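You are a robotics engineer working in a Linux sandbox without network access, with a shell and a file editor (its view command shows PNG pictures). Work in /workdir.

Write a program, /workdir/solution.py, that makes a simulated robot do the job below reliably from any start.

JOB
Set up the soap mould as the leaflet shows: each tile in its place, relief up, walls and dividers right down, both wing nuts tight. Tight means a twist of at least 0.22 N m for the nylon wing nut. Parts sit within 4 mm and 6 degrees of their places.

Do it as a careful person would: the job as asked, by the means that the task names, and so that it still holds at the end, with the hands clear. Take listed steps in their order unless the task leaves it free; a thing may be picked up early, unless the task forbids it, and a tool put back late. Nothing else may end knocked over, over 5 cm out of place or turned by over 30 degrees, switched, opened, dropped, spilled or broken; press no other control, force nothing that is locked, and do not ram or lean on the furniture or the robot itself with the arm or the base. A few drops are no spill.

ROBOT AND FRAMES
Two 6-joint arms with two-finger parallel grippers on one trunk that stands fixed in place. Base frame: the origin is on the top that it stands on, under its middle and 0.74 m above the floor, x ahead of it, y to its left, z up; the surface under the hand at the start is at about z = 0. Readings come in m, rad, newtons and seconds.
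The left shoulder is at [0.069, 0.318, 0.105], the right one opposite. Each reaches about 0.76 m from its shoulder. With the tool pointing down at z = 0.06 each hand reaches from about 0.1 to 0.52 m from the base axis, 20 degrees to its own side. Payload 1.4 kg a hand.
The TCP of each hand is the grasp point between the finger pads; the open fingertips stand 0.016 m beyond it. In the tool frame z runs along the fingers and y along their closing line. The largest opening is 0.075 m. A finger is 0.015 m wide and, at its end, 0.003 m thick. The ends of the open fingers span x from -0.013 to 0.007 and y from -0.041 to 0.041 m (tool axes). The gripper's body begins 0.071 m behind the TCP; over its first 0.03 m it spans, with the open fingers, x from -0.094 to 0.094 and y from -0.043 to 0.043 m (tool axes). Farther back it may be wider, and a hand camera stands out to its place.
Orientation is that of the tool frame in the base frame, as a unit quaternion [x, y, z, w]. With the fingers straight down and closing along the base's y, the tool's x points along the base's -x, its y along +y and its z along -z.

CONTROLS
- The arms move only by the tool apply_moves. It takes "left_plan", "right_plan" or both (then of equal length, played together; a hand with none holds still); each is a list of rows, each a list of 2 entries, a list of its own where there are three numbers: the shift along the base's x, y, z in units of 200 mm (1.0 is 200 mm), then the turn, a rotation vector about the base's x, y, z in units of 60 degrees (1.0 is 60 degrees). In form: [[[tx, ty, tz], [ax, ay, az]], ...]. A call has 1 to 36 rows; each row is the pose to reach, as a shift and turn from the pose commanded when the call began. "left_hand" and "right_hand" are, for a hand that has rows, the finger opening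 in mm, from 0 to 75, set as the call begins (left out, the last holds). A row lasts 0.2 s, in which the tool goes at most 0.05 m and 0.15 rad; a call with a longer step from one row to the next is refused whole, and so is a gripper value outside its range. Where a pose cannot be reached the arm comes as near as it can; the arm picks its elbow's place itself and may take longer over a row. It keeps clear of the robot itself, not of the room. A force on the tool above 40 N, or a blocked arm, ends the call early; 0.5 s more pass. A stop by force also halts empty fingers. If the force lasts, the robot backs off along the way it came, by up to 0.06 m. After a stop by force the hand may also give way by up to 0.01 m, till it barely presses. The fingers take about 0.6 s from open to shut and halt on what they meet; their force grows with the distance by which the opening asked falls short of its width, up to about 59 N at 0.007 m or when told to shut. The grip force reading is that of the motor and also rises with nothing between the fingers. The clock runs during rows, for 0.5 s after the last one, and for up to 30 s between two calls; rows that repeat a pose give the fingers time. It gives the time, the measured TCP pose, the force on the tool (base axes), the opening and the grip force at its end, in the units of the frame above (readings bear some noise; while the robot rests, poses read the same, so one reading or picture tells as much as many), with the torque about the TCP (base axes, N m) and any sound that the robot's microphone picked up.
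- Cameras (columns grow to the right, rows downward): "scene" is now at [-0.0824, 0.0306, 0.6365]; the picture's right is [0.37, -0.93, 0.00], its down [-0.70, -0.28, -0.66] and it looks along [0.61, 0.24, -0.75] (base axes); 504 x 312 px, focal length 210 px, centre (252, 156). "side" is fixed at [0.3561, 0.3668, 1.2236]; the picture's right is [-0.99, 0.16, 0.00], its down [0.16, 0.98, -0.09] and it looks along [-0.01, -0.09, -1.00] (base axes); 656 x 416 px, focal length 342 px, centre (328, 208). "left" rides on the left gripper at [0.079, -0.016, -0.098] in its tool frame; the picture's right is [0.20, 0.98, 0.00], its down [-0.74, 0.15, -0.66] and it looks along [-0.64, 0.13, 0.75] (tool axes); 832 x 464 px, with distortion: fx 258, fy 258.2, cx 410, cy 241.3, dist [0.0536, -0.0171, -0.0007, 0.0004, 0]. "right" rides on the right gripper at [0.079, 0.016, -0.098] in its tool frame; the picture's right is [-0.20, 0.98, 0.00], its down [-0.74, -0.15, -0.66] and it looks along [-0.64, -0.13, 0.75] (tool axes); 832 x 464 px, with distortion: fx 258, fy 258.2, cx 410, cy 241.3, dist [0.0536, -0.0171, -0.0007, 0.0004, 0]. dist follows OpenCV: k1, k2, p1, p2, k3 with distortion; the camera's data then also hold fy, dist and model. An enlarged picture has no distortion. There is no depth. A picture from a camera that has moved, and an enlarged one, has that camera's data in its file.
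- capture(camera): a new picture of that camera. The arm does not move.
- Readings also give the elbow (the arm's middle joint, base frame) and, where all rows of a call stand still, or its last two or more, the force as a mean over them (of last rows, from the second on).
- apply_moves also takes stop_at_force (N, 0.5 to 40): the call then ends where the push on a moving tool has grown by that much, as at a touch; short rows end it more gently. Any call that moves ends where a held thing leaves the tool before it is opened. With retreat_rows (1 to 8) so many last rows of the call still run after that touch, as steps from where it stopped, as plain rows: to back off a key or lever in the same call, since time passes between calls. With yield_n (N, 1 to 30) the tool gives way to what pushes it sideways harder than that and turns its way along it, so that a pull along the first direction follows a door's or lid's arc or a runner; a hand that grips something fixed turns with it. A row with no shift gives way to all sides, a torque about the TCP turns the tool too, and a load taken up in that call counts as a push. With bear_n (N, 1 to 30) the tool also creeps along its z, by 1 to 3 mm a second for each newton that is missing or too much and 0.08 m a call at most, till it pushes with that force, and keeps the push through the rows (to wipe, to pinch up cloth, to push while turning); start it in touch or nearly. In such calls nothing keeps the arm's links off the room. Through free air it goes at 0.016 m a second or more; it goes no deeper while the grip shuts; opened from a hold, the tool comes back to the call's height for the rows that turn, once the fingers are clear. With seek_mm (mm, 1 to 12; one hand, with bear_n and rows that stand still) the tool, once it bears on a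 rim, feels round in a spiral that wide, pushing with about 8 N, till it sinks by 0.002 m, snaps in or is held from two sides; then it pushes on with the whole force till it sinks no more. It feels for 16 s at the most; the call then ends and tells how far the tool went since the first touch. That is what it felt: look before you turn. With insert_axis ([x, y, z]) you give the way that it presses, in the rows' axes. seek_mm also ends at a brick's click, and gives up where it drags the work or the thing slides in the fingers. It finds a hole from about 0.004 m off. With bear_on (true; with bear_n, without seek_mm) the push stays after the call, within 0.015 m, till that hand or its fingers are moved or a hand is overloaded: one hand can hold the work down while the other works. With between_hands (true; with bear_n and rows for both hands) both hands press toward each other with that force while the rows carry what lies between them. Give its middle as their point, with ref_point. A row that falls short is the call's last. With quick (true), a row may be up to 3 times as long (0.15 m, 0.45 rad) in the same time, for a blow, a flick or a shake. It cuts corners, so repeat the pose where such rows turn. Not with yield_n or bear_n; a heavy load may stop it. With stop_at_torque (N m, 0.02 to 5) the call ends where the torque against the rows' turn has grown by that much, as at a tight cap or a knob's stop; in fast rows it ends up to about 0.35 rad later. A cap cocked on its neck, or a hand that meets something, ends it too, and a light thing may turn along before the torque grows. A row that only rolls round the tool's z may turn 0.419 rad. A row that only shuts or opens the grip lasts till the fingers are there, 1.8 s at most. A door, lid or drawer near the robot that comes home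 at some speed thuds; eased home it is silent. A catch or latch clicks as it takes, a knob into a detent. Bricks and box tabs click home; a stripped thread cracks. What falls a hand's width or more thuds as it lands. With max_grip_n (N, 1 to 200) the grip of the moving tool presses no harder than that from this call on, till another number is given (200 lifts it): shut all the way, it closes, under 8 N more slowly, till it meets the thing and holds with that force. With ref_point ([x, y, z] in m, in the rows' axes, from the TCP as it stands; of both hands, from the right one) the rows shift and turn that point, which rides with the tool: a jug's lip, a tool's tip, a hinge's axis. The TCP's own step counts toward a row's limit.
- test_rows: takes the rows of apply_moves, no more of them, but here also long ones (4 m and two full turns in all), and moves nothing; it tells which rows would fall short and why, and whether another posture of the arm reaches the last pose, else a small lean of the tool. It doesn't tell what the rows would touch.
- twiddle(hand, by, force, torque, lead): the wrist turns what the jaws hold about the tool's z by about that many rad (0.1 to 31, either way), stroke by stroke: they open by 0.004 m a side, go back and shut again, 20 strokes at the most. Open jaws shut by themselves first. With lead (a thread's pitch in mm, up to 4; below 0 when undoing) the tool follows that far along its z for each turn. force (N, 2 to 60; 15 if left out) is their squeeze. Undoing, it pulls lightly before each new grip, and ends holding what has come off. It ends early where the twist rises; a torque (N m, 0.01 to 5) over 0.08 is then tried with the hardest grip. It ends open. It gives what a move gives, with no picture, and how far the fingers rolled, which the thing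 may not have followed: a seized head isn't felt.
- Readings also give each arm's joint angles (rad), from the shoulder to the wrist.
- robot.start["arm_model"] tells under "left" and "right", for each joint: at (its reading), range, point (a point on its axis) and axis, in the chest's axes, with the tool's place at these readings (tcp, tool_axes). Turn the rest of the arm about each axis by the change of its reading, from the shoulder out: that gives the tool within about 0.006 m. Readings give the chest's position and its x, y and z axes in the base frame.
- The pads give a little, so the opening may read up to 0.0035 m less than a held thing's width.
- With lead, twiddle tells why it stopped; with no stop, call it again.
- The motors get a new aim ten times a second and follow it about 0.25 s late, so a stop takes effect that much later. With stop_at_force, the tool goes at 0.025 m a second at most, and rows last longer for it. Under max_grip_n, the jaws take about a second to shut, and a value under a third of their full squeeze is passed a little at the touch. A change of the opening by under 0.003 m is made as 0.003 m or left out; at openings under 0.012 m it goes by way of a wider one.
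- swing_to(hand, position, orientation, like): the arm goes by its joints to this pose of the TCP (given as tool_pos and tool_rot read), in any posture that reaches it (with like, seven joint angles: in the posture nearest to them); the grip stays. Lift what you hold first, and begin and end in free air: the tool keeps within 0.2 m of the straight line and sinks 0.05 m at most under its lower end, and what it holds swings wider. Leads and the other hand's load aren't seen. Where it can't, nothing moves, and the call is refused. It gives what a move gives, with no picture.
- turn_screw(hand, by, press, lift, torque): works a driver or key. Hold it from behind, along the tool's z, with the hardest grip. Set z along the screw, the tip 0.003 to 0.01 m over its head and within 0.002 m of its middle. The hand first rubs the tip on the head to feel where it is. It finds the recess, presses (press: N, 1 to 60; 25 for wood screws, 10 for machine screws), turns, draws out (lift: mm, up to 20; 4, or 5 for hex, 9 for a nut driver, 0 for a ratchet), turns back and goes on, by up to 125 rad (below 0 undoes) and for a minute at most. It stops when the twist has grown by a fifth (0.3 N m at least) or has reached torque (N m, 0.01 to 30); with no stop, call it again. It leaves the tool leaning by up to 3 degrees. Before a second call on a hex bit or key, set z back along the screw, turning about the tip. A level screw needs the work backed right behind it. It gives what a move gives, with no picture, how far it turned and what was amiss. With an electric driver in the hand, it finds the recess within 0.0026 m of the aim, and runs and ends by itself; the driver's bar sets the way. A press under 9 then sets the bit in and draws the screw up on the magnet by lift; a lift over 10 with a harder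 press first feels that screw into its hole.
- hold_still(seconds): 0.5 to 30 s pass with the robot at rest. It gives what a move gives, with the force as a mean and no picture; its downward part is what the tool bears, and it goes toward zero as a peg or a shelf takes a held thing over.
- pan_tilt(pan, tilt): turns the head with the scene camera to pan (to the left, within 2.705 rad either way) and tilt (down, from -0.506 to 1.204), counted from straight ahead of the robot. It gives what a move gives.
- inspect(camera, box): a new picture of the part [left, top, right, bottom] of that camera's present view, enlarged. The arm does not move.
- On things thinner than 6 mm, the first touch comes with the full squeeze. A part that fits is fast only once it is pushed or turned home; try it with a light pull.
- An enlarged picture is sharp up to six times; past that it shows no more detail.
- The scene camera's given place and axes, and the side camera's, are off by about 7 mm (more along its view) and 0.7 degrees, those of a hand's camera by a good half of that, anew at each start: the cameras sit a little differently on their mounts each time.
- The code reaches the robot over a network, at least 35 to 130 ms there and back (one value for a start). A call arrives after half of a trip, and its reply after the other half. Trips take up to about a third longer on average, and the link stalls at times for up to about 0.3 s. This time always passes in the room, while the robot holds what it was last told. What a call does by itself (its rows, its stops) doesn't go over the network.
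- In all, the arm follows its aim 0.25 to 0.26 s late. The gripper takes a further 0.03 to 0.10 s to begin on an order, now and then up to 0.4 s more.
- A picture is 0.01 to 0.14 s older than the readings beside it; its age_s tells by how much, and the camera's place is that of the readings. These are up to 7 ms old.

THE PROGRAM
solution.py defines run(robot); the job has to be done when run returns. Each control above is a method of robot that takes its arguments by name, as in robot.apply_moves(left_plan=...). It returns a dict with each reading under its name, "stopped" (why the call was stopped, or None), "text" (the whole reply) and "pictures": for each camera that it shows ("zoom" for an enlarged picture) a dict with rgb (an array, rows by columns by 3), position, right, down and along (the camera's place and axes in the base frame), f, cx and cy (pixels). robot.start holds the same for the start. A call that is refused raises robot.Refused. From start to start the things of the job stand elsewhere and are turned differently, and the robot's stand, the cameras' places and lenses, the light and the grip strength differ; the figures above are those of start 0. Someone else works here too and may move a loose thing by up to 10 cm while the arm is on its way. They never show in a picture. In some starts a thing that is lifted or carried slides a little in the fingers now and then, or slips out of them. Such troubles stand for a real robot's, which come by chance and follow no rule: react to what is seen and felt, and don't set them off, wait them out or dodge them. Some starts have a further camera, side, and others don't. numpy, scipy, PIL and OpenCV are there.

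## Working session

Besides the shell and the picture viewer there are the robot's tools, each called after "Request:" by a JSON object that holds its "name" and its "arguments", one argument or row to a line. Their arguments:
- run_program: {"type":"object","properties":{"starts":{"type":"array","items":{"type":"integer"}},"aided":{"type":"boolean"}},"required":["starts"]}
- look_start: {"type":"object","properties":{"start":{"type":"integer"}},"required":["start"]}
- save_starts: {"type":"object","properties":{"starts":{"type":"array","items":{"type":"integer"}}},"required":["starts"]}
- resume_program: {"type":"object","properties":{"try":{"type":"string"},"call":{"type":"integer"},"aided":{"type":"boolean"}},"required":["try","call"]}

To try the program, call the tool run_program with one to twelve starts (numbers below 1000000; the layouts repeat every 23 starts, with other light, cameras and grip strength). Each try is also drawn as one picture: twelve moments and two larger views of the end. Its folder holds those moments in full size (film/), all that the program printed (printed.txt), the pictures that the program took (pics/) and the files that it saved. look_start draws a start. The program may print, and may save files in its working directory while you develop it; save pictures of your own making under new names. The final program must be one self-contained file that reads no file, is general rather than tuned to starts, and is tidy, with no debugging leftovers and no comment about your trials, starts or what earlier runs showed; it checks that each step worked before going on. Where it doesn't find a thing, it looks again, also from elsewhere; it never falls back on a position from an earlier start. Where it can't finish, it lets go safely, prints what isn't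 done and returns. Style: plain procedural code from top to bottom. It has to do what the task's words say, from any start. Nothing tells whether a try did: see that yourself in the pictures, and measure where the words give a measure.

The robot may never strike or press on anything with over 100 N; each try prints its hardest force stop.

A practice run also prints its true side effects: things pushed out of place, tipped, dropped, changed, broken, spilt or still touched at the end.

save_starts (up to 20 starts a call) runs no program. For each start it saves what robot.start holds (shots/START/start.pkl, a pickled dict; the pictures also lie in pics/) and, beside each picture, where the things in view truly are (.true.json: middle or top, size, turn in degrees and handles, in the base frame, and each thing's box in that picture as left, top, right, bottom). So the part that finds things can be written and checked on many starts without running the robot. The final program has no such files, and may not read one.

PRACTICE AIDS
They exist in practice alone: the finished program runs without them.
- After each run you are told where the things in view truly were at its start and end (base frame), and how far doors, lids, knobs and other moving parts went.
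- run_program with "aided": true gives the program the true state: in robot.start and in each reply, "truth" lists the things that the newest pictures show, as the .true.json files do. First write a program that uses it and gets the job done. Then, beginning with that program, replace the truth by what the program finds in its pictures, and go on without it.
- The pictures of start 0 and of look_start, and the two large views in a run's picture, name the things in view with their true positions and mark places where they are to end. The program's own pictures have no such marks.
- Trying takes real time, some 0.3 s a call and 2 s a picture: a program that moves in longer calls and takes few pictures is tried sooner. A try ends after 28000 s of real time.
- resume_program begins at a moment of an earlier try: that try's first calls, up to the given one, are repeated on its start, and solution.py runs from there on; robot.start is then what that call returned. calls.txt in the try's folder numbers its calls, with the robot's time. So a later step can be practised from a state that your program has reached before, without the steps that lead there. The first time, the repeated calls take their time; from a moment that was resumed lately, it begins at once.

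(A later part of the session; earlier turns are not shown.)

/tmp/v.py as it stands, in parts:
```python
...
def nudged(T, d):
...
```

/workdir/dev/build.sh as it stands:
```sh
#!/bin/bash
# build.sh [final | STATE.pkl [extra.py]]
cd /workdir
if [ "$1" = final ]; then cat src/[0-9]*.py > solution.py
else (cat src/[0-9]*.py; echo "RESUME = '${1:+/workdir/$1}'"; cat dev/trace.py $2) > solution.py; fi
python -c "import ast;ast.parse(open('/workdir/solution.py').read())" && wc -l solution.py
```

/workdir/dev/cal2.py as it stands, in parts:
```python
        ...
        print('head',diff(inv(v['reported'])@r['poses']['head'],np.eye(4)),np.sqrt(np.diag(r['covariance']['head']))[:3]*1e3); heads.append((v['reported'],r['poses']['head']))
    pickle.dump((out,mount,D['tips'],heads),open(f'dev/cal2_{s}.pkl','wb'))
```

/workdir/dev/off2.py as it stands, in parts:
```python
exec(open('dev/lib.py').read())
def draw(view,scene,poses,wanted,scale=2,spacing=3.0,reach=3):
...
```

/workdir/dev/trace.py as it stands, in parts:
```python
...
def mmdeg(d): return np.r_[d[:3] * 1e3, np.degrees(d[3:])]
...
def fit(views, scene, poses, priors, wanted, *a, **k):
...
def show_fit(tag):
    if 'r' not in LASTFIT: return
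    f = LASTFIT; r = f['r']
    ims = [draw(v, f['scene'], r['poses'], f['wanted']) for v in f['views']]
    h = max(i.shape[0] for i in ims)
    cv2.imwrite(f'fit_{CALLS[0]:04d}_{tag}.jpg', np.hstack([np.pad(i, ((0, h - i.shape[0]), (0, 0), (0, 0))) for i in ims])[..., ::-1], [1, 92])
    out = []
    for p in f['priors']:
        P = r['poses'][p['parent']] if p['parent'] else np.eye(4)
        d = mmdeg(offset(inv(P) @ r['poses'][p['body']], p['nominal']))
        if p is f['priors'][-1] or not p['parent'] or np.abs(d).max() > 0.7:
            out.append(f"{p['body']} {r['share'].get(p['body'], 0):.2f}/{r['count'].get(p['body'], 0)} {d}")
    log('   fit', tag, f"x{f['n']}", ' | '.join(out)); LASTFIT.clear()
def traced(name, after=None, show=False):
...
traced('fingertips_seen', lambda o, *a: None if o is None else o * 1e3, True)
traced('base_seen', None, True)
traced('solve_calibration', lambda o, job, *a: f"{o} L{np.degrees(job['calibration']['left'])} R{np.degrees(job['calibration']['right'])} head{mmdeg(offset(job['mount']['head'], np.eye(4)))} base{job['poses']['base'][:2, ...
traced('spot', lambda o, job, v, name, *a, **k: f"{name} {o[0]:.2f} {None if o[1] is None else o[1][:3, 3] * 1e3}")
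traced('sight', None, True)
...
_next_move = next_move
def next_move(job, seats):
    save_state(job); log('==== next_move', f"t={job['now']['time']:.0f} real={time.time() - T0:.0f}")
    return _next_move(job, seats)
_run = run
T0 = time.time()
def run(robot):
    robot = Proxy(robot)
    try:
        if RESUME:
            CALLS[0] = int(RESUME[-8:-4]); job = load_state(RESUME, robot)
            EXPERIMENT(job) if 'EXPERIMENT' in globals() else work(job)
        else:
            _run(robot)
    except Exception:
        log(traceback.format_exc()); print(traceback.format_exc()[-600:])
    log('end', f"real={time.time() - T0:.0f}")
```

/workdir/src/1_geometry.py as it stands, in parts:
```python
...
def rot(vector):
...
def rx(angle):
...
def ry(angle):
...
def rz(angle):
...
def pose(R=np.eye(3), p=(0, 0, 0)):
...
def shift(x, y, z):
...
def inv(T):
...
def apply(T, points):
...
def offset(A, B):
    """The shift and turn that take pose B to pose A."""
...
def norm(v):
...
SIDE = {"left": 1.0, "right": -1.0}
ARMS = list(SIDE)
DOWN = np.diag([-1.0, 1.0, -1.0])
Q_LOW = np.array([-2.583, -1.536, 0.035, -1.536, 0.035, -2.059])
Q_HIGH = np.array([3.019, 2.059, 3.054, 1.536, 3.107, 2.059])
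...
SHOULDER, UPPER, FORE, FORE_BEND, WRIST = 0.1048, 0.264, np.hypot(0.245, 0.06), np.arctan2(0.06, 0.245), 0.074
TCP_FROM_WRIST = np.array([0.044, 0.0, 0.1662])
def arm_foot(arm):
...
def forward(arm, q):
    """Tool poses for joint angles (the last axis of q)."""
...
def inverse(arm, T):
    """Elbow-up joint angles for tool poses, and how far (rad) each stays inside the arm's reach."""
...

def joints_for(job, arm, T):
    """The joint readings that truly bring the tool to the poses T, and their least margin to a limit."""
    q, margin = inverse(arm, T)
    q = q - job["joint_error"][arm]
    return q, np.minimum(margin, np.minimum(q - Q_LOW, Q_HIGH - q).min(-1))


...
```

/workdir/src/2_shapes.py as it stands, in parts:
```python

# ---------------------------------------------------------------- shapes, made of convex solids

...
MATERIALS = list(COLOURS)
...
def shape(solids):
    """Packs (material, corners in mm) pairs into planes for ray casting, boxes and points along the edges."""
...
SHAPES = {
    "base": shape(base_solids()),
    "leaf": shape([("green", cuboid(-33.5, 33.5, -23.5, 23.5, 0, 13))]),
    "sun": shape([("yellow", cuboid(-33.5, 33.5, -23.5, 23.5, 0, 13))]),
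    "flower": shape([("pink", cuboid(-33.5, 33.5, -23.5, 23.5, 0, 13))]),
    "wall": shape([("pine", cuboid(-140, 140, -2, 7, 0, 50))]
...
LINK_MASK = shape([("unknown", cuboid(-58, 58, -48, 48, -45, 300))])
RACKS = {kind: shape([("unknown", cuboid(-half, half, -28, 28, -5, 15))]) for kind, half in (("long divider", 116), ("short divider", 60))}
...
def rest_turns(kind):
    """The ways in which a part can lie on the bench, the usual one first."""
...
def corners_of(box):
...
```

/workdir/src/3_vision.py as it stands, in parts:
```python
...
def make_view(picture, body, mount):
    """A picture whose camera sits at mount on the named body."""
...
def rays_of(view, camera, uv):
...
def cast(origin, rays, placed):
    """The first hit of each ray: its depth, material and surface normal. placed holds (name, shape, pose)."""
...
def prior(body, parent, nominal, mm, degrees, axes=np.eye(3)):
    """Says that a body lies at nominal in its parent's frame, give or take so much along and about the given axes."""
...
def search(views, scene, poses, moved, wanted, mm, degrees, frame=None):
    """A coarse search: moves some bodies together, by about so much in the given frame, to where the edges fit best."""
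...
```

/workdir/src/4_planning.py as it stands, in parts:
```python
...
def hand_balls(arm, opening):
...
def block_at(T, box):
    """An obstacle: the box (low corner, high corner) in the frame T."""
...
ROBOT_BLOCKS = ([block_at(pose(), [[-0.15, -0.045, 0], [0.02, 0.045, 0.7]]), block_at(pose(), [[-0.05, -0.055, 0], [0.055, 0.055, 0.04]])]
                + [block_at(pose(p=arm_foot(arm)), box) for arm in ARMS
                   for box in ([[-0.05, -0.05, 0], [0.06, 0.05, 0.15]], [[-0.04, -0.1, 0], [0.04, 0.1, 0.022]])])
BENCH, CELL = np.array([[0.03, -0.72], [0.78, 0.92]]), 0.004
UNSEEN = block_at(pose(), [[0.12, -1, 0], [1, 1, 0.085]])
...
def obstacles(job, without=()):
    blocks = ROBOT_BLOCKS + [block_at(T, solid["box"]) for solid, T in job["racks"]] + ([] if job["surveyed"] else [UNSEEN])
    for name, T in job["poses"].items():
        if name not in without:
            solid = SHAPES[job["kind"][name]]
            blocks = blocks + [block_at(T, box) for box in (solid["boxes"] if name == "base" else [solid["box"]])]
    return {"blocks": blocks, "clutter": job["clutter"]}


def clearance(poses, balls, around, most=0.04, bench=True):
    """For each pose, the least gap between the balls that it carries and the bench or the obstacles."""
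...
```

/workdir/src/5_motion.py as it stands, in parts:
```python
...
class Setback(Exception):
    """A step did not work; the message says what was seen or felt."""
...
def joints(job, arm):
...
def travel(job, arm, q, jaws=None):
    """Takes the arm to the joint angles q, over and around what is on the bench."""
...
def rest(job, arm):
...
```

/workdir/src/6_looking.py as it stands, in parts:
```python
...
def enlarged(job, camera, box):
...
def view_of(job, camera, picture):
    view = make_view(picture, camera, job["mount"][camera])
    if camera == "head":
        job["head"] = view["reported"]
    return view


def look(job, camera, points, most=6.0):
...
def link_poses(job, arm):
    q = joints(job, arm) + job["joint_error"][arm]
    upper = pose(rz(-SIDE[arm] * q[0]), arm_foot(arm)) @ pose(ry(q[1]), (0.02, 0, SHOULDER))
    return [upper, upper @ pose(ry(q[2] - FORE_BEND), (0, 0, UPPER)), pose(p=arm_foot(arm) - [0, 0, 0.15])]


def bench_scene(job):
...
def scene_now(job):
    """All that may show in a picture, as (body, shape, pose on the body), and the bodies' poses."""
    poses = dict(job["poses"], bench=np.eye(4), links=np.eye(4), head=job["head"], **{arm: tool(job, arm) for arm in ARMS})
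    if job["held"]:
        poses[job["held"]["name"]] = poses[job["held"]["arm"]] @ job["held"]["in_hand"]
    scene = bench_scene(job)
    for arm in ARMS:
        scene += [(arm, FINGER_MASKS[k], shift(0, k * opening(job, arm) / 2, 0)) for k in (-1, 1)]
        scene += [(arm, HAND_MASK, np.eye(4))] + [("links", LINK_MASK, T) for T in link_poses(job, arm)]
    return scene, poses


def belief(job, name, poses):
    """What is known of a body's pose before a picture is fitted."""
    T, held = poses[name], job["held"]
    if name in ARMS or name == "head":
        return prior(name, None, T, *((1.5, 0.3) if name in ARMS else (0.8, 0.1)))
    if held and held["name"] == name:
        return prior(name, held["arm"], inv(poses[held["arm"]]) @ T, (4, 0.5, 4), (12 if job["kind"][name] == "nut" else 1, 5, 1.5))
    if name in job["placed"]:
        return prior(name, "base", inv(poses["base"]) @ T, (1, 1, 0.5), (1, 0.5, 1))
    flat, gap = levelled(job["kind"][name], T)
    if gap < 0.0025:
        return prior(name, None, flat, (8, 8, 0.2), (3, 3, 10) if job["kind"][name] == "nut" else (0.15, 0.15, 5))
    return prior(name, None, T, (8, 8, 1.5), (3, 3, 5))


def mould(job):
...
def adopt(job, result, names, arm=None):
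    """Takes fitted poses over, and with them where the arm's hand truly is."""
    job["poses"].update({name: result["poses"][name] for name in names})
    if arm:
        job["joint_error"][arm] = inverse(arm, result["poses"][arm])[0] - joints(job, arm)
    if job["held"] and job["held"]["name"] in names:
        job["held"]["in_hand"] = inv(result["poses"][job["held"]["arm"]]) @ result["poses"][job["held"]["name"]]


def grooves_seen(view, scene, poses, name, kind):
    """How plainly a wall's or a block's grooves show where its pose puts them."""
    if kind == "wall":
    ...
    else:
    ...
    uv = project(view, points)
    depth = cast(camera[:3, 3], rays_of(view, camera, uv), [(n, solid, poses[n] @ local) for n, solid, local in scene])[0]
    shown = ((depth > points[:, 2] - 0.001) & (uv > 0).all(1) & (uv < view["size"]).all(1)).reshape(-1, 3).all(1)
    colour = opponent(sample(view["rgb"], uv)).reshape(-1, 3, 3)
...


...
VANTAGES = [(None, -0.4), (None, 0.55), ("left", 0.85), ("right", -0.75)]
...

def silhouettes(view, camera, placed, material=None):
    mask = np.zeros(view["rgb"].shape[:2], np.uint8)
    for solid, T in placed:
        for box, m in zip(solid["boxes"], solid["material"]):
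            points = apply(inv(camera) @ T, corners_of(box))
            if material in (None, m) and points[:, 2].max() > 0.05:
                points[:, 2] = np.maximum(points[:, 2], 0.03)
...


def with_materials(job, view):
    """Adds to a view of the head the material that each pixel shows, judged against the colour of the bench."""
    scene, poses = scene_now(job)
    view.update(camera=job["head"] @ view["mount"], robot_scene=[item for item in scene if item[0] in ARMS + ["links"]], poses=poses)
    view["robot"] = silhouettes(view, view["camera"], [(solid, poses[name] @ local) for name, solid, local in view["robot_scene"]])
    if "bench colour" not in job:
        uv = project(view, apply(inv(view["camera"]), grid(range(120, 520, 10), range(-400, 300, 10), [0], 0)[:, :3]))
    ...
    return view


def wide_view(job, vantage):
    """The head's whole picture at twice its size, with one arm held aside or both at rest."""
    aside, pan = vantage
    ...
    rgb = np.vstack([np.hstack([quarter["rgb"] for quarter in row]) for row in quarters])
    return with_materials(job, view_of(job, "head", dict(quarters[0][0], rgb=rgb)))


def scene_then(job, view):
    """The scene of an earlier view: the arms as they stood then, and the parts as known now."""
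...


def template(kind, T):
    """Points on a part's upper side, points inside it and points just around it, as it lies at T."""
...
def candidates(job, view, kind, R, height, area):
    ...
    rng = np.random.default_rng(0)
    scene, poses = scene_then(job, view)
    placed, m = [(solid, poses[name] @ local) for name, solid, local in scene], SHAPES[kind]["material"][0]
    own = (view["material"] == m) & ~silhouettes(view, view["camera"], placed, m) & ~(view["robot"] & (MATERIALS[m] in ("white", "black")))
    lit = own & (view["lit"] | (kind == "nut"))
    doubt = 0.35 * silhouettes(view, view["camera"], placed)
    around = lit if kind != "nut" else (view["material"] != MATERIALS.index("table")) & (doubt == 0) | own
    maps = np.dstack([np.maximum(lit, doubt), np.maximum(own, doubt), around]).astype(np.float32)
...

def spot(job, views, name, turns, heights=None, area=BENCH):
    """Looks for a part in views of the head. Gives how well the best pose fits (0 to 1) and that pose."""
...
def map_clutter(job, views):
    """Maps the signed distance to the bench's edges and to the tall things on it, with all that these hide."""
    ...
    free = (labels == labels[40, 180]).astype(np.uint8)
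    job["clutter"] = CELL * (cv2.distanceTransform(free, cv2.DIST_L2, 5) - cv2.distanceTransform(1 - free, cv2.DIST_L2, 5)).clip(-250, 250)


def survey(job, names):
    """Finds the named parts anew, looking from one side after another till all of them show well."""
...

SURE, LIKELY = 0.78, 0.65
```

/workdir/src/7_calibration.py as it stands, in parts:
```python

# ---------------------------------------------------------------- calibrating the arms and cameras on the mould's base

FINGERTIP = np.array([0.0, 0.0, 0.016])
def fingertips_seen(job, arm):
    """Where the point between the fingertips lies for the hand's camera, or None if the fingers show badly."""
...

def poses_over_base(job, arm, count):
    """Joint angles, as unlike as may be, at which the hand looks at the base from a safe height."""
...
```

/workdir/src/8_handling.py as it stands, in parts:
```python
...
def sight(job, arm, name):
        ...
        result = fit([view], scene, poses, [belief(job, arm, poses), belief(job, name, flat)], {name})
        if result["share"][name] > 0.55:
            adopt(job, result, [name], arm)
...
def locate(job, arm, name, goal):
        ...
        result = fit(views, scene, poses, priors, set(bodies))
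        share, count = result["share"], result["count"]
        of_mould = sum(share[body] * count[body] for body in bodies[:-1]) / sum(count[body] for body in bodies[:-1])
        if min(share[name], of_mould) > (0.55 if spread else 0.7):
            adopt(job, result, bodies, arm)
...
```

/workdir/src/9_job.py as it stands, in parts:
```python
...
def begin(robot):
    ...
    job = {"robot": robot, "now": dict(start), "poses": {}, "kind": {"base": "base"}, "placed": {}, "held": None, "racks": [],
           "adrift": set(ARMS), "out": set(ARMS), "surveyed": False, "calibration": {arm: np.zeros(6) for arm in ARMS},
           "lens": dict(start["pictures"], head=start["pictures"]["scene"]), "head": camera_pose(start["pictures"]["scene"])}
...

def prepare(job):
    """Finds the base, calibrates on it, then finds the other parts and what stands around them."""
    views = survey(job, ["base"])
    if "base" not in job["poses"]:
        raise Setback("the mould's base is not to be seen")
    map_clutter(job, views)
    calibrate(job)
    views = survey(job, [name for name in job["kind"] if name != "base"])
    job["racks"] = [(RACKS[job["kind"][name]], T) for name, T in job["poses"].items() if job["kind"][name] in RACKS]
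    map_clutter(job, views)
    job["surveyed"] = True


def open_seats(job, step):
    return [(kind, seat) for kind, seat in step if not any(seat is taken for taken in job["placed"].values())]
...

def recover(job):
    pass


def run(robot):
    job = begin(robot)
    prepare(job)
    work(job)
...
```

```bash
cd /workdir && cat > dev/cal3.py <<'E'
exec(open('dev/lib.py').read())
def fk(arm,q,x):
    s=-SIDE[arm]; q0=q; q=q+x['dq']
    a1,a2,a3=q[1],q[1]+q[2]-FORE_BEND,q[1]+q[2]+q[3]
    # gravity levers
    l3=WRIST*np.sin(a3)+0.08*np.sin(a3); l2=FORE*np.sin(a2)*0.8+l3*0.7; l1=UPPER*np.sin(a1)*1.0+l2*0.7
    q=q+np.r_[0,x['sag']*[l1/0.3,l2/0.2,l3/0.1],0,0]+x['gain']*(q0-[0,0,1.6,0.9,1.57,0])
    a1,a2,a3=q[1],q[1]+q[2]-FORE_BEND,q[1]+q[2]+q[3]
    U,F,W=UPPER+x['len'][0],FORE+x['len'][1],WRIST+x['len'][2]
    r = 0.02 + U * np.sin(a1) + F * np.sin(a2) + W * np.sin(a3)
    z = SHOULDER + U * np.cos(a1) + F * np.cos(a2) + W * np.cos(a3)
    R = rz(s * q[0]) @ ry(a3 - np.pi) @ rx(-s * (q[4] - np.pi / 2)) @ rz(-s * q[5]) @ DOWN
    T=pose(R,np.array([r*np.cos(q[0]),s*r*np.sin(q[0]),z])+R@TCP_FROM_WRIST)
    return pose(rot(np.r_[x['tilt'],0]),arm_foot(arm)+x['foot'])@T
SZ={'dq':(6,0.05),'mount':(6,0.006),'foot':(3,0.02),'tilt':(2,0.02),'sag':(3,0.02),'len':(3,0.005),'gain':(6,0.02)}
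for s in (25,35):
    out,mount,tips,heads=pickle.load(open(f'dev/cal2_{s}.pkl','rb'))
    for arm in ARMS:
        O=[o for o in out if o[0]==arm and np.sqrt(np.diag(o[4]))[:3].max()<0.001]
        for use in (['dq','mount'],['dq','mount','foot'],['dq','mount','foot','tilt'],['dq','mount','sag'],['dq','mount','foot','sag'],['dq','mount','foot','tilt','sag'],['dq','mount','foot','tilt','sag','len'],list(SZ)):
            def un(v):
                x={k:np.zeros(n) for k,(n,_) in SZ.items()}; i=0
                for k in use: x[k]=v[i:i+SZ[k][0]]*SZ[k][1]; i+=SZ[k][0]
                return x
            def errs(v):
                x=un(v); M=nudged(mount[arm],x['mount'])
                return np.array([offset(fk(arm,q,x)@M@inv(mount[arm]),C@inv(mount[arm])) for _,q,_,C,_ in O]),M
            def res(v):
                e,M=errs(v); return np.r_[(e/np.repeat([0.001,0.004],3)).ravel(),v,(apply(M,tips[arm])-FINGERTIP)/0.0003]
            r=least_squares(res,np.zeros(sum(SZ[k][0] for k in use)),loss='soft_l1',f_scale=2); e,_=errs(r.x); x=un(r.x)
            print(s,arm,len(O),'rms',(np.sqrt((e**2).mean(0))*np.repeat([1e3,57.3],3)).round(2),' '.join(f"{k}{(x[k]*(1e3 if k in('foot','len') else 57.3)).round(1)}" for k in use if k!='mount'))
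E
python dev/cal3.py
```

```text
25 left 18 rms [6.35 4.38 3.79 0.57 0.63 0.38] dq[ 1.  -1.   1.  -2.4  1.1  3.2]
25 left 18 rms [0.93 1.03 1.93 0.41 0.42 0.28] dq[-0.2  0.4  0.3 -3.3  0.6  1.7] foot[-14.7   0.4   2.7]
25 left 18 rms [0.64 0.88 0.61 0.21 0.15 0.18] dq[-0.3  0.7  0.3 -3.3  0.1  1.9] foot[-11.6   1.6   2. ] tilt[ 0.2 -1. ]
25 left 18 rms [5.74 5.07 2.35 0.56 0.64 0.37] dq[ 1.1 -2.3  1.7 -2.7  1.1  3.1] sag[ 1.3 -0.4  0.6]
25 left 18 rms [1.   0.8  1.73 0.41 0.35 0.27] dq[-0.2 -0.1 -0.5 -3.3  0.6  1.7] foot[-14.5   0.1   1.7] sag[0.4 0.5 0.3]
25 left 18 rms [0.75 0.65 0.42 0.16 0.11 0.18] dq[-0.3  0.4  0.3 -3.4  0.2  1.9] foot[-11.3   1.    1.9] tilt[ 0.1 -1. ] sag[0.3 0.  0.3]
25 left 18 rms [0.76 0.61 0.4  0.15 0.11 0.18] dq[-0.3  0.3  0.5 -3.3  0.2  1.9] foot[-11.3   0.9   0.8] tilt[ 0.1 -1. ] sag[ 0.4 -0.2  0.3] len[-0.6  0.7 -1. ]
25 left 18 rms [0.67 0.56 0.39 0.11 0.09 0.12] dq[-0.3  0.6  0.2 -2.9  0.1  1.9] foot[-10.8   0.5  -0.2] tilt[ 0. -1.] sag[ 0.  -0.   0.1] len[-0.3  0.5 -1.4] gain[ 0.   0.2 -0.1 -0.3 -0.5 -0.1]
25 right 24 rms [4.5  2.72 2.8  0.49 0.7  0.23] dq[ 0.5 -0.1  0.1 -0.9  0.5 -0.4]
25 right 24 rms [0.61 0.86 2.31 0.51 0.52 0.21] dq[-0.2  0.5 -0.3 -1.4  0.3 -0.9] foot[-8.1  1.7  0.7]
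25 right 24 rms [0.62 0.87 0.7  0.23 0.2  0.21] dq[-0.2  1.  -0.2 -1.3  0.  -0.9] foot[-5.1  0.9 -0.2] tilt[-0.1 -1. ]
25 right 24 rms [3.87 3.5  2.2  0.53 0.61 0.24] dq[ 0.5 -1.3  0.8 -1.2  0.5 -0.4] sag[ 1.  -0.4  0.4]
25 right 24 rms [0.74 0.89 2.16 0.5  0.46 0.22] dq[-0.2  0.1 -0.8 -1.4  0.3 -0.9] foot[-8.   1.9 -0.1] sag[0.4 0.3 0.4]
25 right 24 rms [0.67 0.85 0.62 0.18 0.17 0.21] dq[-0.2  0.7  0.1 -1.5  0.1 -0.9] foot[-4.9  1.3 -0.3] tilt[-0. -1.] sag[ 0.3 -0.2  0.4]
25 right 24 rms [0.66 0.84 0.58 0.17 0.17 0.2 ] dq[-0.2  0.4  0.6 -1.5  0.1 -0.9] foot[-5.   1.3 -0.3] tilt[-0. -1.] sag[ 0.4 -0.5  0.5] len[-0.5  1.1 -0.1]
25 right 24 rms [0.56 0.64 0.58 0.14 0.16 0.15] dq[-0.3  0.5  0.4 -1.1  0.1 -0.9] foot[-3.9  1.9 -1.6] tilt[ 0. -1.] sag[ 0.3 -0.6  0.3] len[-0.6  0.6 -1. ] gain[ 0.1  0.1  0.  -0.3 -0.5 -0. ]
35 left 22 rms [1.39 2.26 2.61 0.54 0.44 0.23] dq[ 0.2  1.1 -0.6  1.1  0.9 -2.6]
35 left 22 rms [0.94 0.81 2.46 0.47 0.49 0.23] dq[ 0.1  0.5  0.4  0.8  0.9 -2.8] foot[ 2.7 -3.   2.2]
35 left 22 rms [0.9  0.77 0.59 0.17 0.25 0.18] dq[-0.   1.   0.3  0.9  0.3 -2.6] foot[ 5.7 -1.6  1.2] tilt[ 0.2 -1. ]
35 left 22 rms [1.41 2.25 2.49 0.52 0.45 0.23] dq[ 0.2  1.3 -1.1  1.1  0.9 -2.6] sag[-0.2  0.3  0.2]
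35 left 22 rms [1.01 0.77 2.42 0.48 0.46 0.23] dq[ 0.1  0.3  0.2  0.8  0.9 -2.8] foot[ 2.8 -3.   1.3] sag[0.1 0.  0.2]
35 left 22 rms [0.99 0.7  0.51 0.13 0.2  0.18] dq[ 0.   0.8  0.4  0.9  0.4 -2.6] foot[ 6.  -1.8  0.6] tilt[ 0.2 -1.1] sag[ 0.3 -0.1  0.3]
35 left 22 rms [0.95 0.71 0.51 0.13 0.2  0.18] dq[ 0.   0.7  0.4  0.7  0.4 -2.6] foot[ 6.  -1.8  2.4] tilt[ 0.2 -1.1] sag[0.3 0.  0.3] len[-0.4 -0.3  0.9]
35 left 22 rms [0.84 0.64 0.47 0.08 0.2  0.17] dq[-0.   0.7  0.5  0.6  0.4 -2.6] foot[ 6.4 -2.1  3.1] tilt[ 0.2 -1.1] sag[0.4 0.  0.4] len[-0.7 -0.8  0.5] gain[ 0.  -0.1  0.   0.1 -0.5 -0. ]
35 right 20 rms [1.86 1.31 2.67 0.33 0.47 0.16] dq[ 0.1 -0.   0.2 -0.2  0.1  0.4]
35 right 20 rms [0.7  0.83 2.35 0.35 0.39 0.14] dq[-0.2  0.3 -0.1 -0.4  0.   0.2] foot[-3.8 -0.   0.1]
35 right 20 rms [0.7  0.84 0.88 0.19 0.16 0.13] dq[-0.2  0.6 -0.1 -0.3 -0.4  0.3] foot[-1.5 -1.2 -0.6] tilt[-0.2 -0.7]
35 right 20 rms [1.78 1.44 1.64 0.39 0.36 0.16] dq[ 0.1 -0.9 -0.7 -0.2  0.1  0.3] sag[ 1.   0.9 -0. ]
35 right 20 rms [0.75 0.7  1.71 0.37 0.29 0.15] dq[-0.2 -0.2 -1.7 -0.2 -0.   0.2] foot[-3.6  0.2 -0.8] sag[ 0.7  1.2 -0. ]
35 right 20 rms [0.67 0.73 0.62 0.17 0.11 0.13] dq[-0.2  0.2 -0.4 -0.4 -0.3  0.2] foot[-1.3 -0.7 -0.7] tilt[-0.1 -0.7] sag[0.4 0.3 0.2]
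35 right 20 rms [0.68 0.69 0.58 0.17 0.11 0.13] dq[-0.2  0.   0.  -0.3 -0.3  0.2] foot[-1.4 -0.8 -1.9] tilt[-0.1 -0.7] sag[ 0.5 -0.1  0.3] len[ 0.4  1.2 -0.2]
35 right 20 rms [0.58 0.55 0.55 0.14 0.13 0.13] dq[-0.2  0.1 -0.  -0.3 -0.3  0.2] foot[-0.8 -0.4 -1.9] tilt[-0.1 -0.7] sag[ 0.5 -0.   0.3] len[ 0.3  0.7 -0.6] gain[ 0.1 -0.   0.   0.  -0.4 -0. ]
```

```bash
cd /workdir && python - <<'E'
s=open('src/1_geometry.py').read()
a=s.index('def joints_for'); b=s.index('# ---------------------------------------------------------------- shapes') if '# ---------------------------------------------------------------- shapes' in s else len(s)
s=s[:a]+'''def sag(q):
    """How far the joints give under the arm's own weight."""
    none = 0 * q[..., 0]
    return 0.008 * np.stack([none, np.sin(q[..., 1]), none, np.sin(q[..., 1:4].sum(-1)), np.cos(q[..., 4]), none], -1)


def joints_for(job, arm, T):
    """The joint readings that truly bring the tool to the poses T, and their least margin to a limit."""
    q, margin = inverse(arm, inv(job["stand"][arm]) @ T)
    q = q - sag(q) - job["joint_error"][arm]
    return q, np.minimum(margin, np.minimum(q - Q_LOW, Q_HIGH - q).min(-1))


def tool_for(job, arm, q):
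    q = q + job["joint_error"][arm]
    return job["stand"][arm] @ forward(arm, q + sag(q))

'''+s[b:]
open('src/1_geometry.py','w').write(s)

s=open('src/4_planning.py').read()
s=s.replace('''    blocks = ROBOT_BLOCKS + [block_at(T, solid["box"]) for solid, T in job["racks"]] + ([] if job["surveyed"] else [UNSEEN])
''','''    blocks = ROBOT_BLOCKS + job["walls"] + [block_at(T, solid["box"]) for solid, T in job["racks"]] + [UNSEEN] * (not job["calibrated"])
''')
open('src/4_planning.py','w').write(s)

s=open('src/6_looking.py').read()
s=s.replace('''    view = make_view(picture, camera, job["mount"][camera])
    if camera == "head":
        job["head"] = view["reported"]
    return view
''','''    view = make_view(picture, camera, job["mount"][camera])
    view.update(source=camera, reading=view["reported"] if camera == "head" else joints(job, camera))
    if camera == "head":
        job["head"] = job["stand"]["head"] @ view["reported"]
    return view
''')
s=s.replace('''    return [upper, upper @ pose(ry(q[2] - FORE_BEND), (0, 0, UPPER)), pose(p=arm_foot(arm) - [0, 0, 0.15])]''',
'''    return job["stand"][arm] @ [upper, upper @ pose(ry(q[2] - FORE_BEND), (0, 0, UPPER)), pose(p=arm_foot(arm) - [0, 0, 0.15])]''')
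s=s.replace('''        job["joint_error"][arm] = inverse(arm, result["poses"][arm])[0] - joints(job, arm)''','''        job["joint_error"][arm] = job["joint_error"][arm] + joints_for(job, arm, result["poses"][arm])[0] - joints(job, arm)''')
s=s.replace('''bench=np.eye(4), links=np.eye(4), head=''','''bench=np.eye(4), head=''').replace('[("links", LINK_MASK, T)','[("bench", LINK_MASK, T)')
s=s.replace('''def belief(job, name, poses):''','''def kept(job, view):
    """Makes a view independent of the robot's later moves: it gets a body of its own, and the arms as they stood."""
    scene, poses = scene_now(job)
    old, new = view["body"], f"{view['body']} at {job['now']['time']} {view['centre']}"
    robot = [(new, solid, local) if name == old else ("bench", solid, poses[name] @ local) for name, solid, local in scene[len(bench_scene(job)):]]
    return dict(view, body=new, pose=poses[old], **{"only here": robot})


def poses_with(job, views):
    return dict(job["poses"], bench=np.eye(4), **{view["body"]: view["pose"] for view in views})


def belief(job, name, poses):''')
s=s.replace('''    depth = cast(camera[:3, 3], rays_of(view, camera, uv), [(n, solid, poses[n] @ local) for n, solid, local in scene])[0]
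''','''    placed = [(body, solid, poses[body] @ local) for body, solid, local in scene + view.get("only here", [])]
    depth = cast(camera[:3, 3], rays_of(view, camera, uv), placed)[0]
''')
s=s.replace('''def silhouettes(view, camera, placed, material=None):
    mask = np.zeros(view["rgb"].shape[:2], np.uint8)
    for solid, T in placed:
        for box, m in zip(solid["boxes"], solid["material"]):
            points = apply(inv(camera) @ T, corners_of(box))
''','''def camera_of(view):
    return view["pose"] @ view["mount"]


def silhouettes(job, view, scene, material=None):
    mask, poses = np.zeros(view["rgb"].shape[:2], np.uint8), poses_with(job, [view])
    for name, solid, local in scene:
        for box, m in zip(solid["boxes"], solid["material"]):
            points = apply(inv(camera_of(view)) @ poses[name] @ local, corners_of(box))
''')
a=s.index('    scene, poses = scene_now(job)\n    view.update(camera='); b=s.index('    if "bench colour" not in job')
s=s[:a]+s[b:]
s=s.replace('view["camera"]','camera_of(view)')
s=s.replace('''with_materials(job, view_of(job, "head", dict(quarters[0][0], rgb=rgb)))''','''with_materials(job, kept(job, view_of(job, "head", dict(quarters[0][0], rgb=rgb))))''')
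a=s.index('def scene_then'); b=s.index('def template')
s=s[:a]+s[b:]
a=s.index('    scene, poses = scene_then(job, view)\n    placed, m ='); b=s.index('    around = lit if kind')
s=s[:a]+'''    scene, camera, m = bench_scene(job), camera_of(view), SHAPES[kind]["material"][0]
    robot = silhouettes(job, view, view["only here"])
    own = (view["material"] == m) & ~silhouettes(job, view, scene, m) & ~(robot & (MATERIALS[m] in ("white", "black")))
    lit = own & (view["lit"] | (kind == "nut"))
    doubt = 0.35 * (robot | silhouettes(job, view, scene))
'''+s[b:]
a=s.index('    rays = rays_of(view, camera_of(view), np.argwhere'); b=s.index('def spot(')
s=s[:a]+s[a:b].replace('camera_of(view)','camera')+s[b:]
s=s.replace('''        scene, poses = scene_then(job, view)
        scene, poses[name] = scene + [(name, SHAPES[kind], np.eye(4))], T
''','''        scene, poses = bench_scene(job) + [(name, SHAPES[kind], np.eye(4))], dict(poses_with(job, [view]), **{name: T})
''')
s=s.replace('''        scene, poses = scene_then(job, view)
        known = silhouettes(view, camera_of(view), [(solid, poses[name] @ local) for name, solid, local in scene])
''','''        known = silhouettes(job, view, bench_scene(job) + view["only here"])
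''')
s=s.replace('''    job["clutter"] = CELL *''','''    sides = xy[(free == 0) & (xy[..., 0] > 0.12) & (xy[..., 0] < 0.48), 1]
    right, left = sides[sides < -0.4].max(initial=BENCH[0, 1]), sides[sides > 0.4].min(initial=BENCH[1, 1])
    job["walls"] = [block_at(pose(), [[-1, low, 0], [1, high, 1]]) for low, high in ((-2, right), (left, 2))]
    job["clutter"] = CELL *''')
a=s.index('def survey(')
s=s[:a]+'''SURE, LIKELY = 0.78, 0.65


def survey(job, names, views):
    """Finds the named parts anew. Adds to the views, from one side after another, till all of them show well."""
    merits = dict.fromkeys(names, 0)
    for name in names:
        job["poses"].pop(name, None)
    for count, usual, enough in ((2, True, SURE), (4, True, SURE), (4, False, LIKELY)):
        wanted = [name for name in names if merits[name] < enough - 0.15 * (job["kind"][name] == "nut")]
        if wanted:
            views += [wide_view(job, vantage) for vantage in VANTAGES[len(views):count]]
        for name in wanted:
            turns, usual_turns = rest_turns(job["kind"][name]), 3 if job["kind"][name] == "nut" else 1
            best = job["poses"].pop(name, None)
            merit, T = spot(job, views, name, turns[:usual_turns] if usual else turns[usual_turns:])
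            if merit > max(merits[name], 0.5):
                merits[name], best = merit, T
            if best is not None:
                job["poses"][name] = best
'''
open('src/6_looking.py','w').write(s)

s=open('src/7_calibration.py').read()
s=s.replace("calibrating the arms and cameras on the mould's base","calibrating the arms and cameras on the parts")
a=s.index('def poses_over_base')
s=s[:a]+'''def viewpoints(job, arm):
    """Joint angles, as unlike as may be, at which the hand looks at the base, and then at other parts, from a safe height."""
    rng, chosen, n = np.random.default_rng(0), [], 800
    others = [T[:3, 3] for name, T in job["poses"].items() if job["kind"][name] != "nut"]
    for centres, count in (([job["poses"]["base"][:3, 3]], 4), (others, 9)):
        centre = rng.choice(centres, n) + [0, 0, 0.02]
        bearing = np.arctan2(*(centre - arm_foot(arm)).T[1::-1])
        R = rz(bearing) @ ry(-rng.uniform(-0.2, 0.9, n)) @ rx(rng.uniform(-0.45, 0.45, n)) @ rz(rng.uniform(-1.2, 1.2, n)) @ DOWN
        tools = pose(R, centre - R[:, :, 2] * rng.uniform(0.14, 0.21, (n, 1)))
        q, margin = joints_for(job, arm, tools)
        q = q[(margin > 0.1) & (tools[:, 2, 3] > 0.14) & (clearance(tools, hand_balls(arm, 0.075), obstacles(job), 0.05) > 0.035)]
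        while len(q) and len(chosen) < count:
            gaps = norm((q[:, None] - chosen) * [3, 2, 2, 1, 1, 0.6]).min(1) if chosen else -norm(q - q.mean(0))
            chosen.append(q[gaps.argmax()])
    return chosen


def landmarks(job):
    return {name for name in job["poses"] if job["kind"][name] != "nut"}


def total_share(result, names):
    return sum(result["share"][name] * result["count"][name] for name in names) / (sum(result["count"][name] for name in names) + 10)


def landmark_view(job, arm, mm, degrees):
    """A whole picture from the hand, with the hand's pose fitted to the parts in it; None if that fails."""
    view = kept(job, view_of(job, arm, enlarged(job, arm, (0, 0) + job["lens"][arm]["rgb"].shape[1::-1])))
    body, scene, poses = view["body"], bench_scene(job), poses_with(job, [view])
    for spread in (1, 2, 0.5, 3):
        start = search([view], scene, poses, [body], landmarks(job), spread * mm, spread * degrees, frame=view["pose"] @ shift(0, 0, 0.1))
        result = fit([view], scene, start, [prior(body, None, start[body], 10, 2)], landmarks(job), (8, 5, 3), 5.0)
        if total_share(result, landmarks(job)) > 0.55:
            return dict(view, pose=result["poses"][body], covariance=result["covariance"][body])
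    return None


def adjust(job, views):
    """Fits the parts and the views' cameras to one another."""
    poses, names = poses_with(job, views), landmarks(job)
    priors = [prior(view["body"], None, view["pose"], 6, 0.6) for view in views] + [belief(job, name, poses) for name in names]
    result = fit(views, bench_scene(job), poses, priors, names, (6, 4, 3, 2), 6.0)
    job["poses"].update({name: result["poses"][name] for name in names})
    start = result["poses"]
    for view in views:
        alone = fit([view], bench_scene(job), start, [prior(view["body"], None, start[view["body"]], 10, 2)], names, (2,), 6.0)
        view.update(pose=alone["poses"][view["body"]], covariance=alone["covariance"][view["body"]])


def solve_calibration(job, source, views, fingertips=None):
    """Finds how an arm or the head stands, how its joints misread and how its camera sits. Gives each view's misfit."""
    views = [view for view in views if view["source"] == source]
    sigma = np.r_[0.015, 0.015, 0.004, 0.012, 0.02, 0.02, np.full(6, 0.03), np.repeat([0.007, 0.012] if source == "head" else [0.004, 0.005], 3)]
    floor = np.diag(np.repeat([0.0007, 0.003], 3) ** 2)
    weights = [np.linalg.cholesky(inv(4 * view["covariance"] + floor)).T for view in views]

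    def residuals(x):
        stand, joint_error, mount = (x * sigma).reshape(3, 6)
        job["stand"][source], job["mount"][source] = nudged(np.eye(4), stand), nudged(job["nominal mount"][source], mount)
        job["calibration"][source] = job["joint_error"][source] = joint_error
        misfits = []
        for view, weight in zip(views, weights):
            T = job["stand"][source] @ view["reading"] if source == "head" else tool_for(job, source, view["reading"])
            misfits.append(weight @ offset(T @ job["mount"][source] @ inv(view["mount"]), view["pose"]))
        if fingertips is not None:
            misfits.append((apply(job["mount"][source], fingertips) - FINGERTIP) / 0.0003)
        return np.concatenate(misfits + [x])

    best = least_squares(residuals, np.zeros(len(sigma)), loss="soft_l1", f_scale=2, max_nfev=25).x
    return norm(residuals(best)[:6 * len(views)].reshape(-1, 6))


def calibrate(job, views):
    """Has each hand look at the parts from several sides, and works out the errors of the arms and the head."""
    fingertips = dict.fromkeys(ARMS)
    for arm in ARMS:
        rest(job, arm)
        fingertips[arm], count = fingertips_seen(job, arm), 0
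        solve_calibration(job, arm, views, fingertips[arm])
        for q in viewpoints(job, arm):
            travel(job, arm, q)
            if fingertips[arm] is None:
                fingertips[arm] = fingertips_seen(job, arm)
            view = landmark_view(job, arm, *((4, 0.7) if count else (12, 2.0)))
            if view:
                views, count = views + [view], count + 1
                solve_calibration(job, arm, views, fingertips[arm])
        if count < 4:
            raise Setback(f"the {arm} hand's camera does not find the parts")
    adjust(job, views)
    for source in ARMS + ["head"]:
        if np.median(solve_calibration(job, source, views, fingertips.get(source))) > 5:
            raise Setback(f"the pictures from the {source} camera do not agree")
    job["calibrated"] = True
'''
open('src/7_calibration.py','w').write(s)

s=open('src/9_job.py').read()
s=s.replace('"surveyed": False,','"calibrated": False, "walls": [], "stand": dict.fromkeys(ARMS + ["head"], np.eye(4)),')
a=s.index('def prepare('); b=s.index('def open_seats')
s=s[:a]+'''def prepare(job):
    """Finds the parts and what stands around them, and calibrates the robot on them."""
    views = [wide_view(job, vantage) for vantage in VANTAGES]
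    for names in (["base"], [name for name in job["kind"] if name != "base"]):
        survey(job, names, views)
        if "base" not in job["poses"]:
            raise Setback("the mould's base is not to be seen")
        adjust(job, views)
        job["racks"] = [(RACKS[job["kind"][name]], T) for name, T in job["poses"].items() if job["kind"][name] in RACKS]
        map_clutter(job, views)
    calibrate(job, views)


'''+s[b:]
open('src/9_job.py','w').write(s)

s=open('src/8_handling.py').read()
s=s.replace('''        share, count = result["share"], result["count"]
        of_mould = sum(share[body] * count[body] for body in bodies[:-1]) / sum(count[body] for body in bodies[:-1])
        if min(share[name], of_mould) >''','''        if min(result["share"][name], total_share(result, bodies[:-1])) >''')
s=s.replace('''        if result["share"][name] > 0.55:''','''        if result["share"][name] > (0.45 if kind == "nut" else 0.65):''')
open('src/8_handling.py','w').write(s)

s=open('dev/trace.py').read()
s=s.replace("traced('base_seen', None, True)","traced('landmark_view', None, True)")
a=s.index("traced('solve_calibration'"); b=s.index("traced('spot'")
s=s[:a]+'''traced('solve_calibration', lambda o, job, c, *a: f"{c} {o} dq{np.degrees(job['calibration'][c])} stand{mmdeg(offset(job['stand'][c], np.eye(4)))} mount{mmdeg(offset(job['mount'][c], job['nominal mount'][c]))}")
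traced('map_clutter', lambda o, job, *a: [w[2][1] * 1e3 for w in job['walls']][1:] + [job['walls'][0][3][1] * 1e3])
'''+s[b:]
s=s.replace('''{r['share'].get(p['body'], 0):.2f}/{r['count'].get(p['body'], 0)} {d}")''','''{r['share'].get(p['body'], total_share(r, f['wanted'])):.2f}/{r['count'].get(p['body'], sum(r['count'].values()))} {d}")''').replace('''out.append(f"{p['body']} {r''','''out.append(f"{p['body'].split(' at ')[0]} {r''')
s=s.replace("print(traceback.format_exc()[-600:])","print(traceback.format_exc()[-150:])")
open('dev/trace.py','w').write(s)
E
cat >> src/9_job.py <<'E'
E
python - <<'E'
s=open('/workdir/src/9_job.py').read()
s=s.replace('''            next_move(job, seats)
''','''            try:
                next_move(job, seats)
            except Setback as setback:
                print(setback)
                recover(job)
''').replace('''def recover(job):
    pass
''','''def recover(job):
    if job["held"] or job["placed"] and 0:
        raise Setback("stop")
    for arm in ARMS:
        rest(job, arm)
    survey(job, [name for name in job["kind"] if name not in mould(job)], [])
''')
open('/workdir/src/9_job.py','w').write(s)
E
dev/build.sh
```

```text
1779 solution.py
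```

Request:
{"name": "run_program", "arguments": {
  "starts": [25]
}}

```text
start 25: the program ran to its end; ended at 533 s after 298 calls; force stops 0; side effects: mould end0 is still touched; picture: runs/013_start25/film.png
truly, at the start (base frame, m): mould base middle [0.234, -0.049, 0.047], turned 159.0 degrees; flower tile middle [0.346, -0.232, 0.007], turned 176.0 degrees; sun tile middle [0.51, -0.32, 0.007], turned 21.0 degrees; leaf tile middle [0.326, -0.542, 0.007], turned -146.0 degrees; leaf tile middle [0.476, -0.223, 0.007], turned -1.0 degrees; sun tile middle [0.244, -0.232, 0.007], turned 173.0 degrees; flower tile middle [0.41, -0.413, 0.007], turned -35.0 degrees; long divider middle [0.356, 0.271, 0.03], turned 0.0 degrees; side wall middle [0.376, 0.128, 0.025], turned -4.0 degrees; end block middle [0.18, -0.379, 0.025], turned -21.0 degrees; short divider middle [0.286, 0.319, 0.03], turned 0.0 degrees; clamp cleat middle [0.171, 0.406, 0.012], turned -59.0 degrees; side wall middle [0.365, 0.202, 0.025], turned -11.0 degrees; end block middle [0.53, -0.533, 0.025], turned 20.0 degrees; short divider middle [0.426, 0.319, 0.03], turned 0.0 degrees; clamp cleat middle [0.374, 0.416, 0.012], turned -82.0 degrees
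truly, at the end (base frame, m): mould base middle [0.233, -0.048, 0.047], turned 158.0 degrees; flower tile middle [0.155, -0.045, 0.025], turned 158.0 degrees; sun tile middle [0.223, -0.073, 0.025], turned -22.0 degrees; leaf tile middle [0.176, 0.003, 0.025], turned -22.0 degrees; leaf tile middle [0.291, -0.1, 0.025], turned -22.0 degrees; sun tile middle [0.243, -0.023, 0.025], turned -22.0 degrees; flower tile middle [0.311, -0.05, 0.025], turned 158.0 degrees; long divider middle [0.356, 0.271, 0.03], turned 0.0 degrees; side wall middle [0.211, -0.102, 0.043], turned 158.0 degrees; end block middle [0.12, -0.002, 0.132], turned 158.0 degrees; short divider middle [0.286, 0.319, 0.03], turned 0.0 degrees; clamp cleat middle [0.171, 0.406, 0.012], turned -59.0 degrees; side wall middle [0.255, 0.007, 0.043], turned -22.0 degrees; end block middle [0.53, -0.533, 0.025], turned 20.0 degrees; short divider middle [0.426, 0.319, 0.03], turned 0.0 degrees; clamp cleat middle [0.374, 0.416, 0.012], turned -82.0 degrees
the block does not go in
, line 1672, in work
    recover(job)
    ~~~~~~~^^^^^
  File "solution.py", line 1650, in recover
    raise Setback("stop")
<run_path>.Setback: stop
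```

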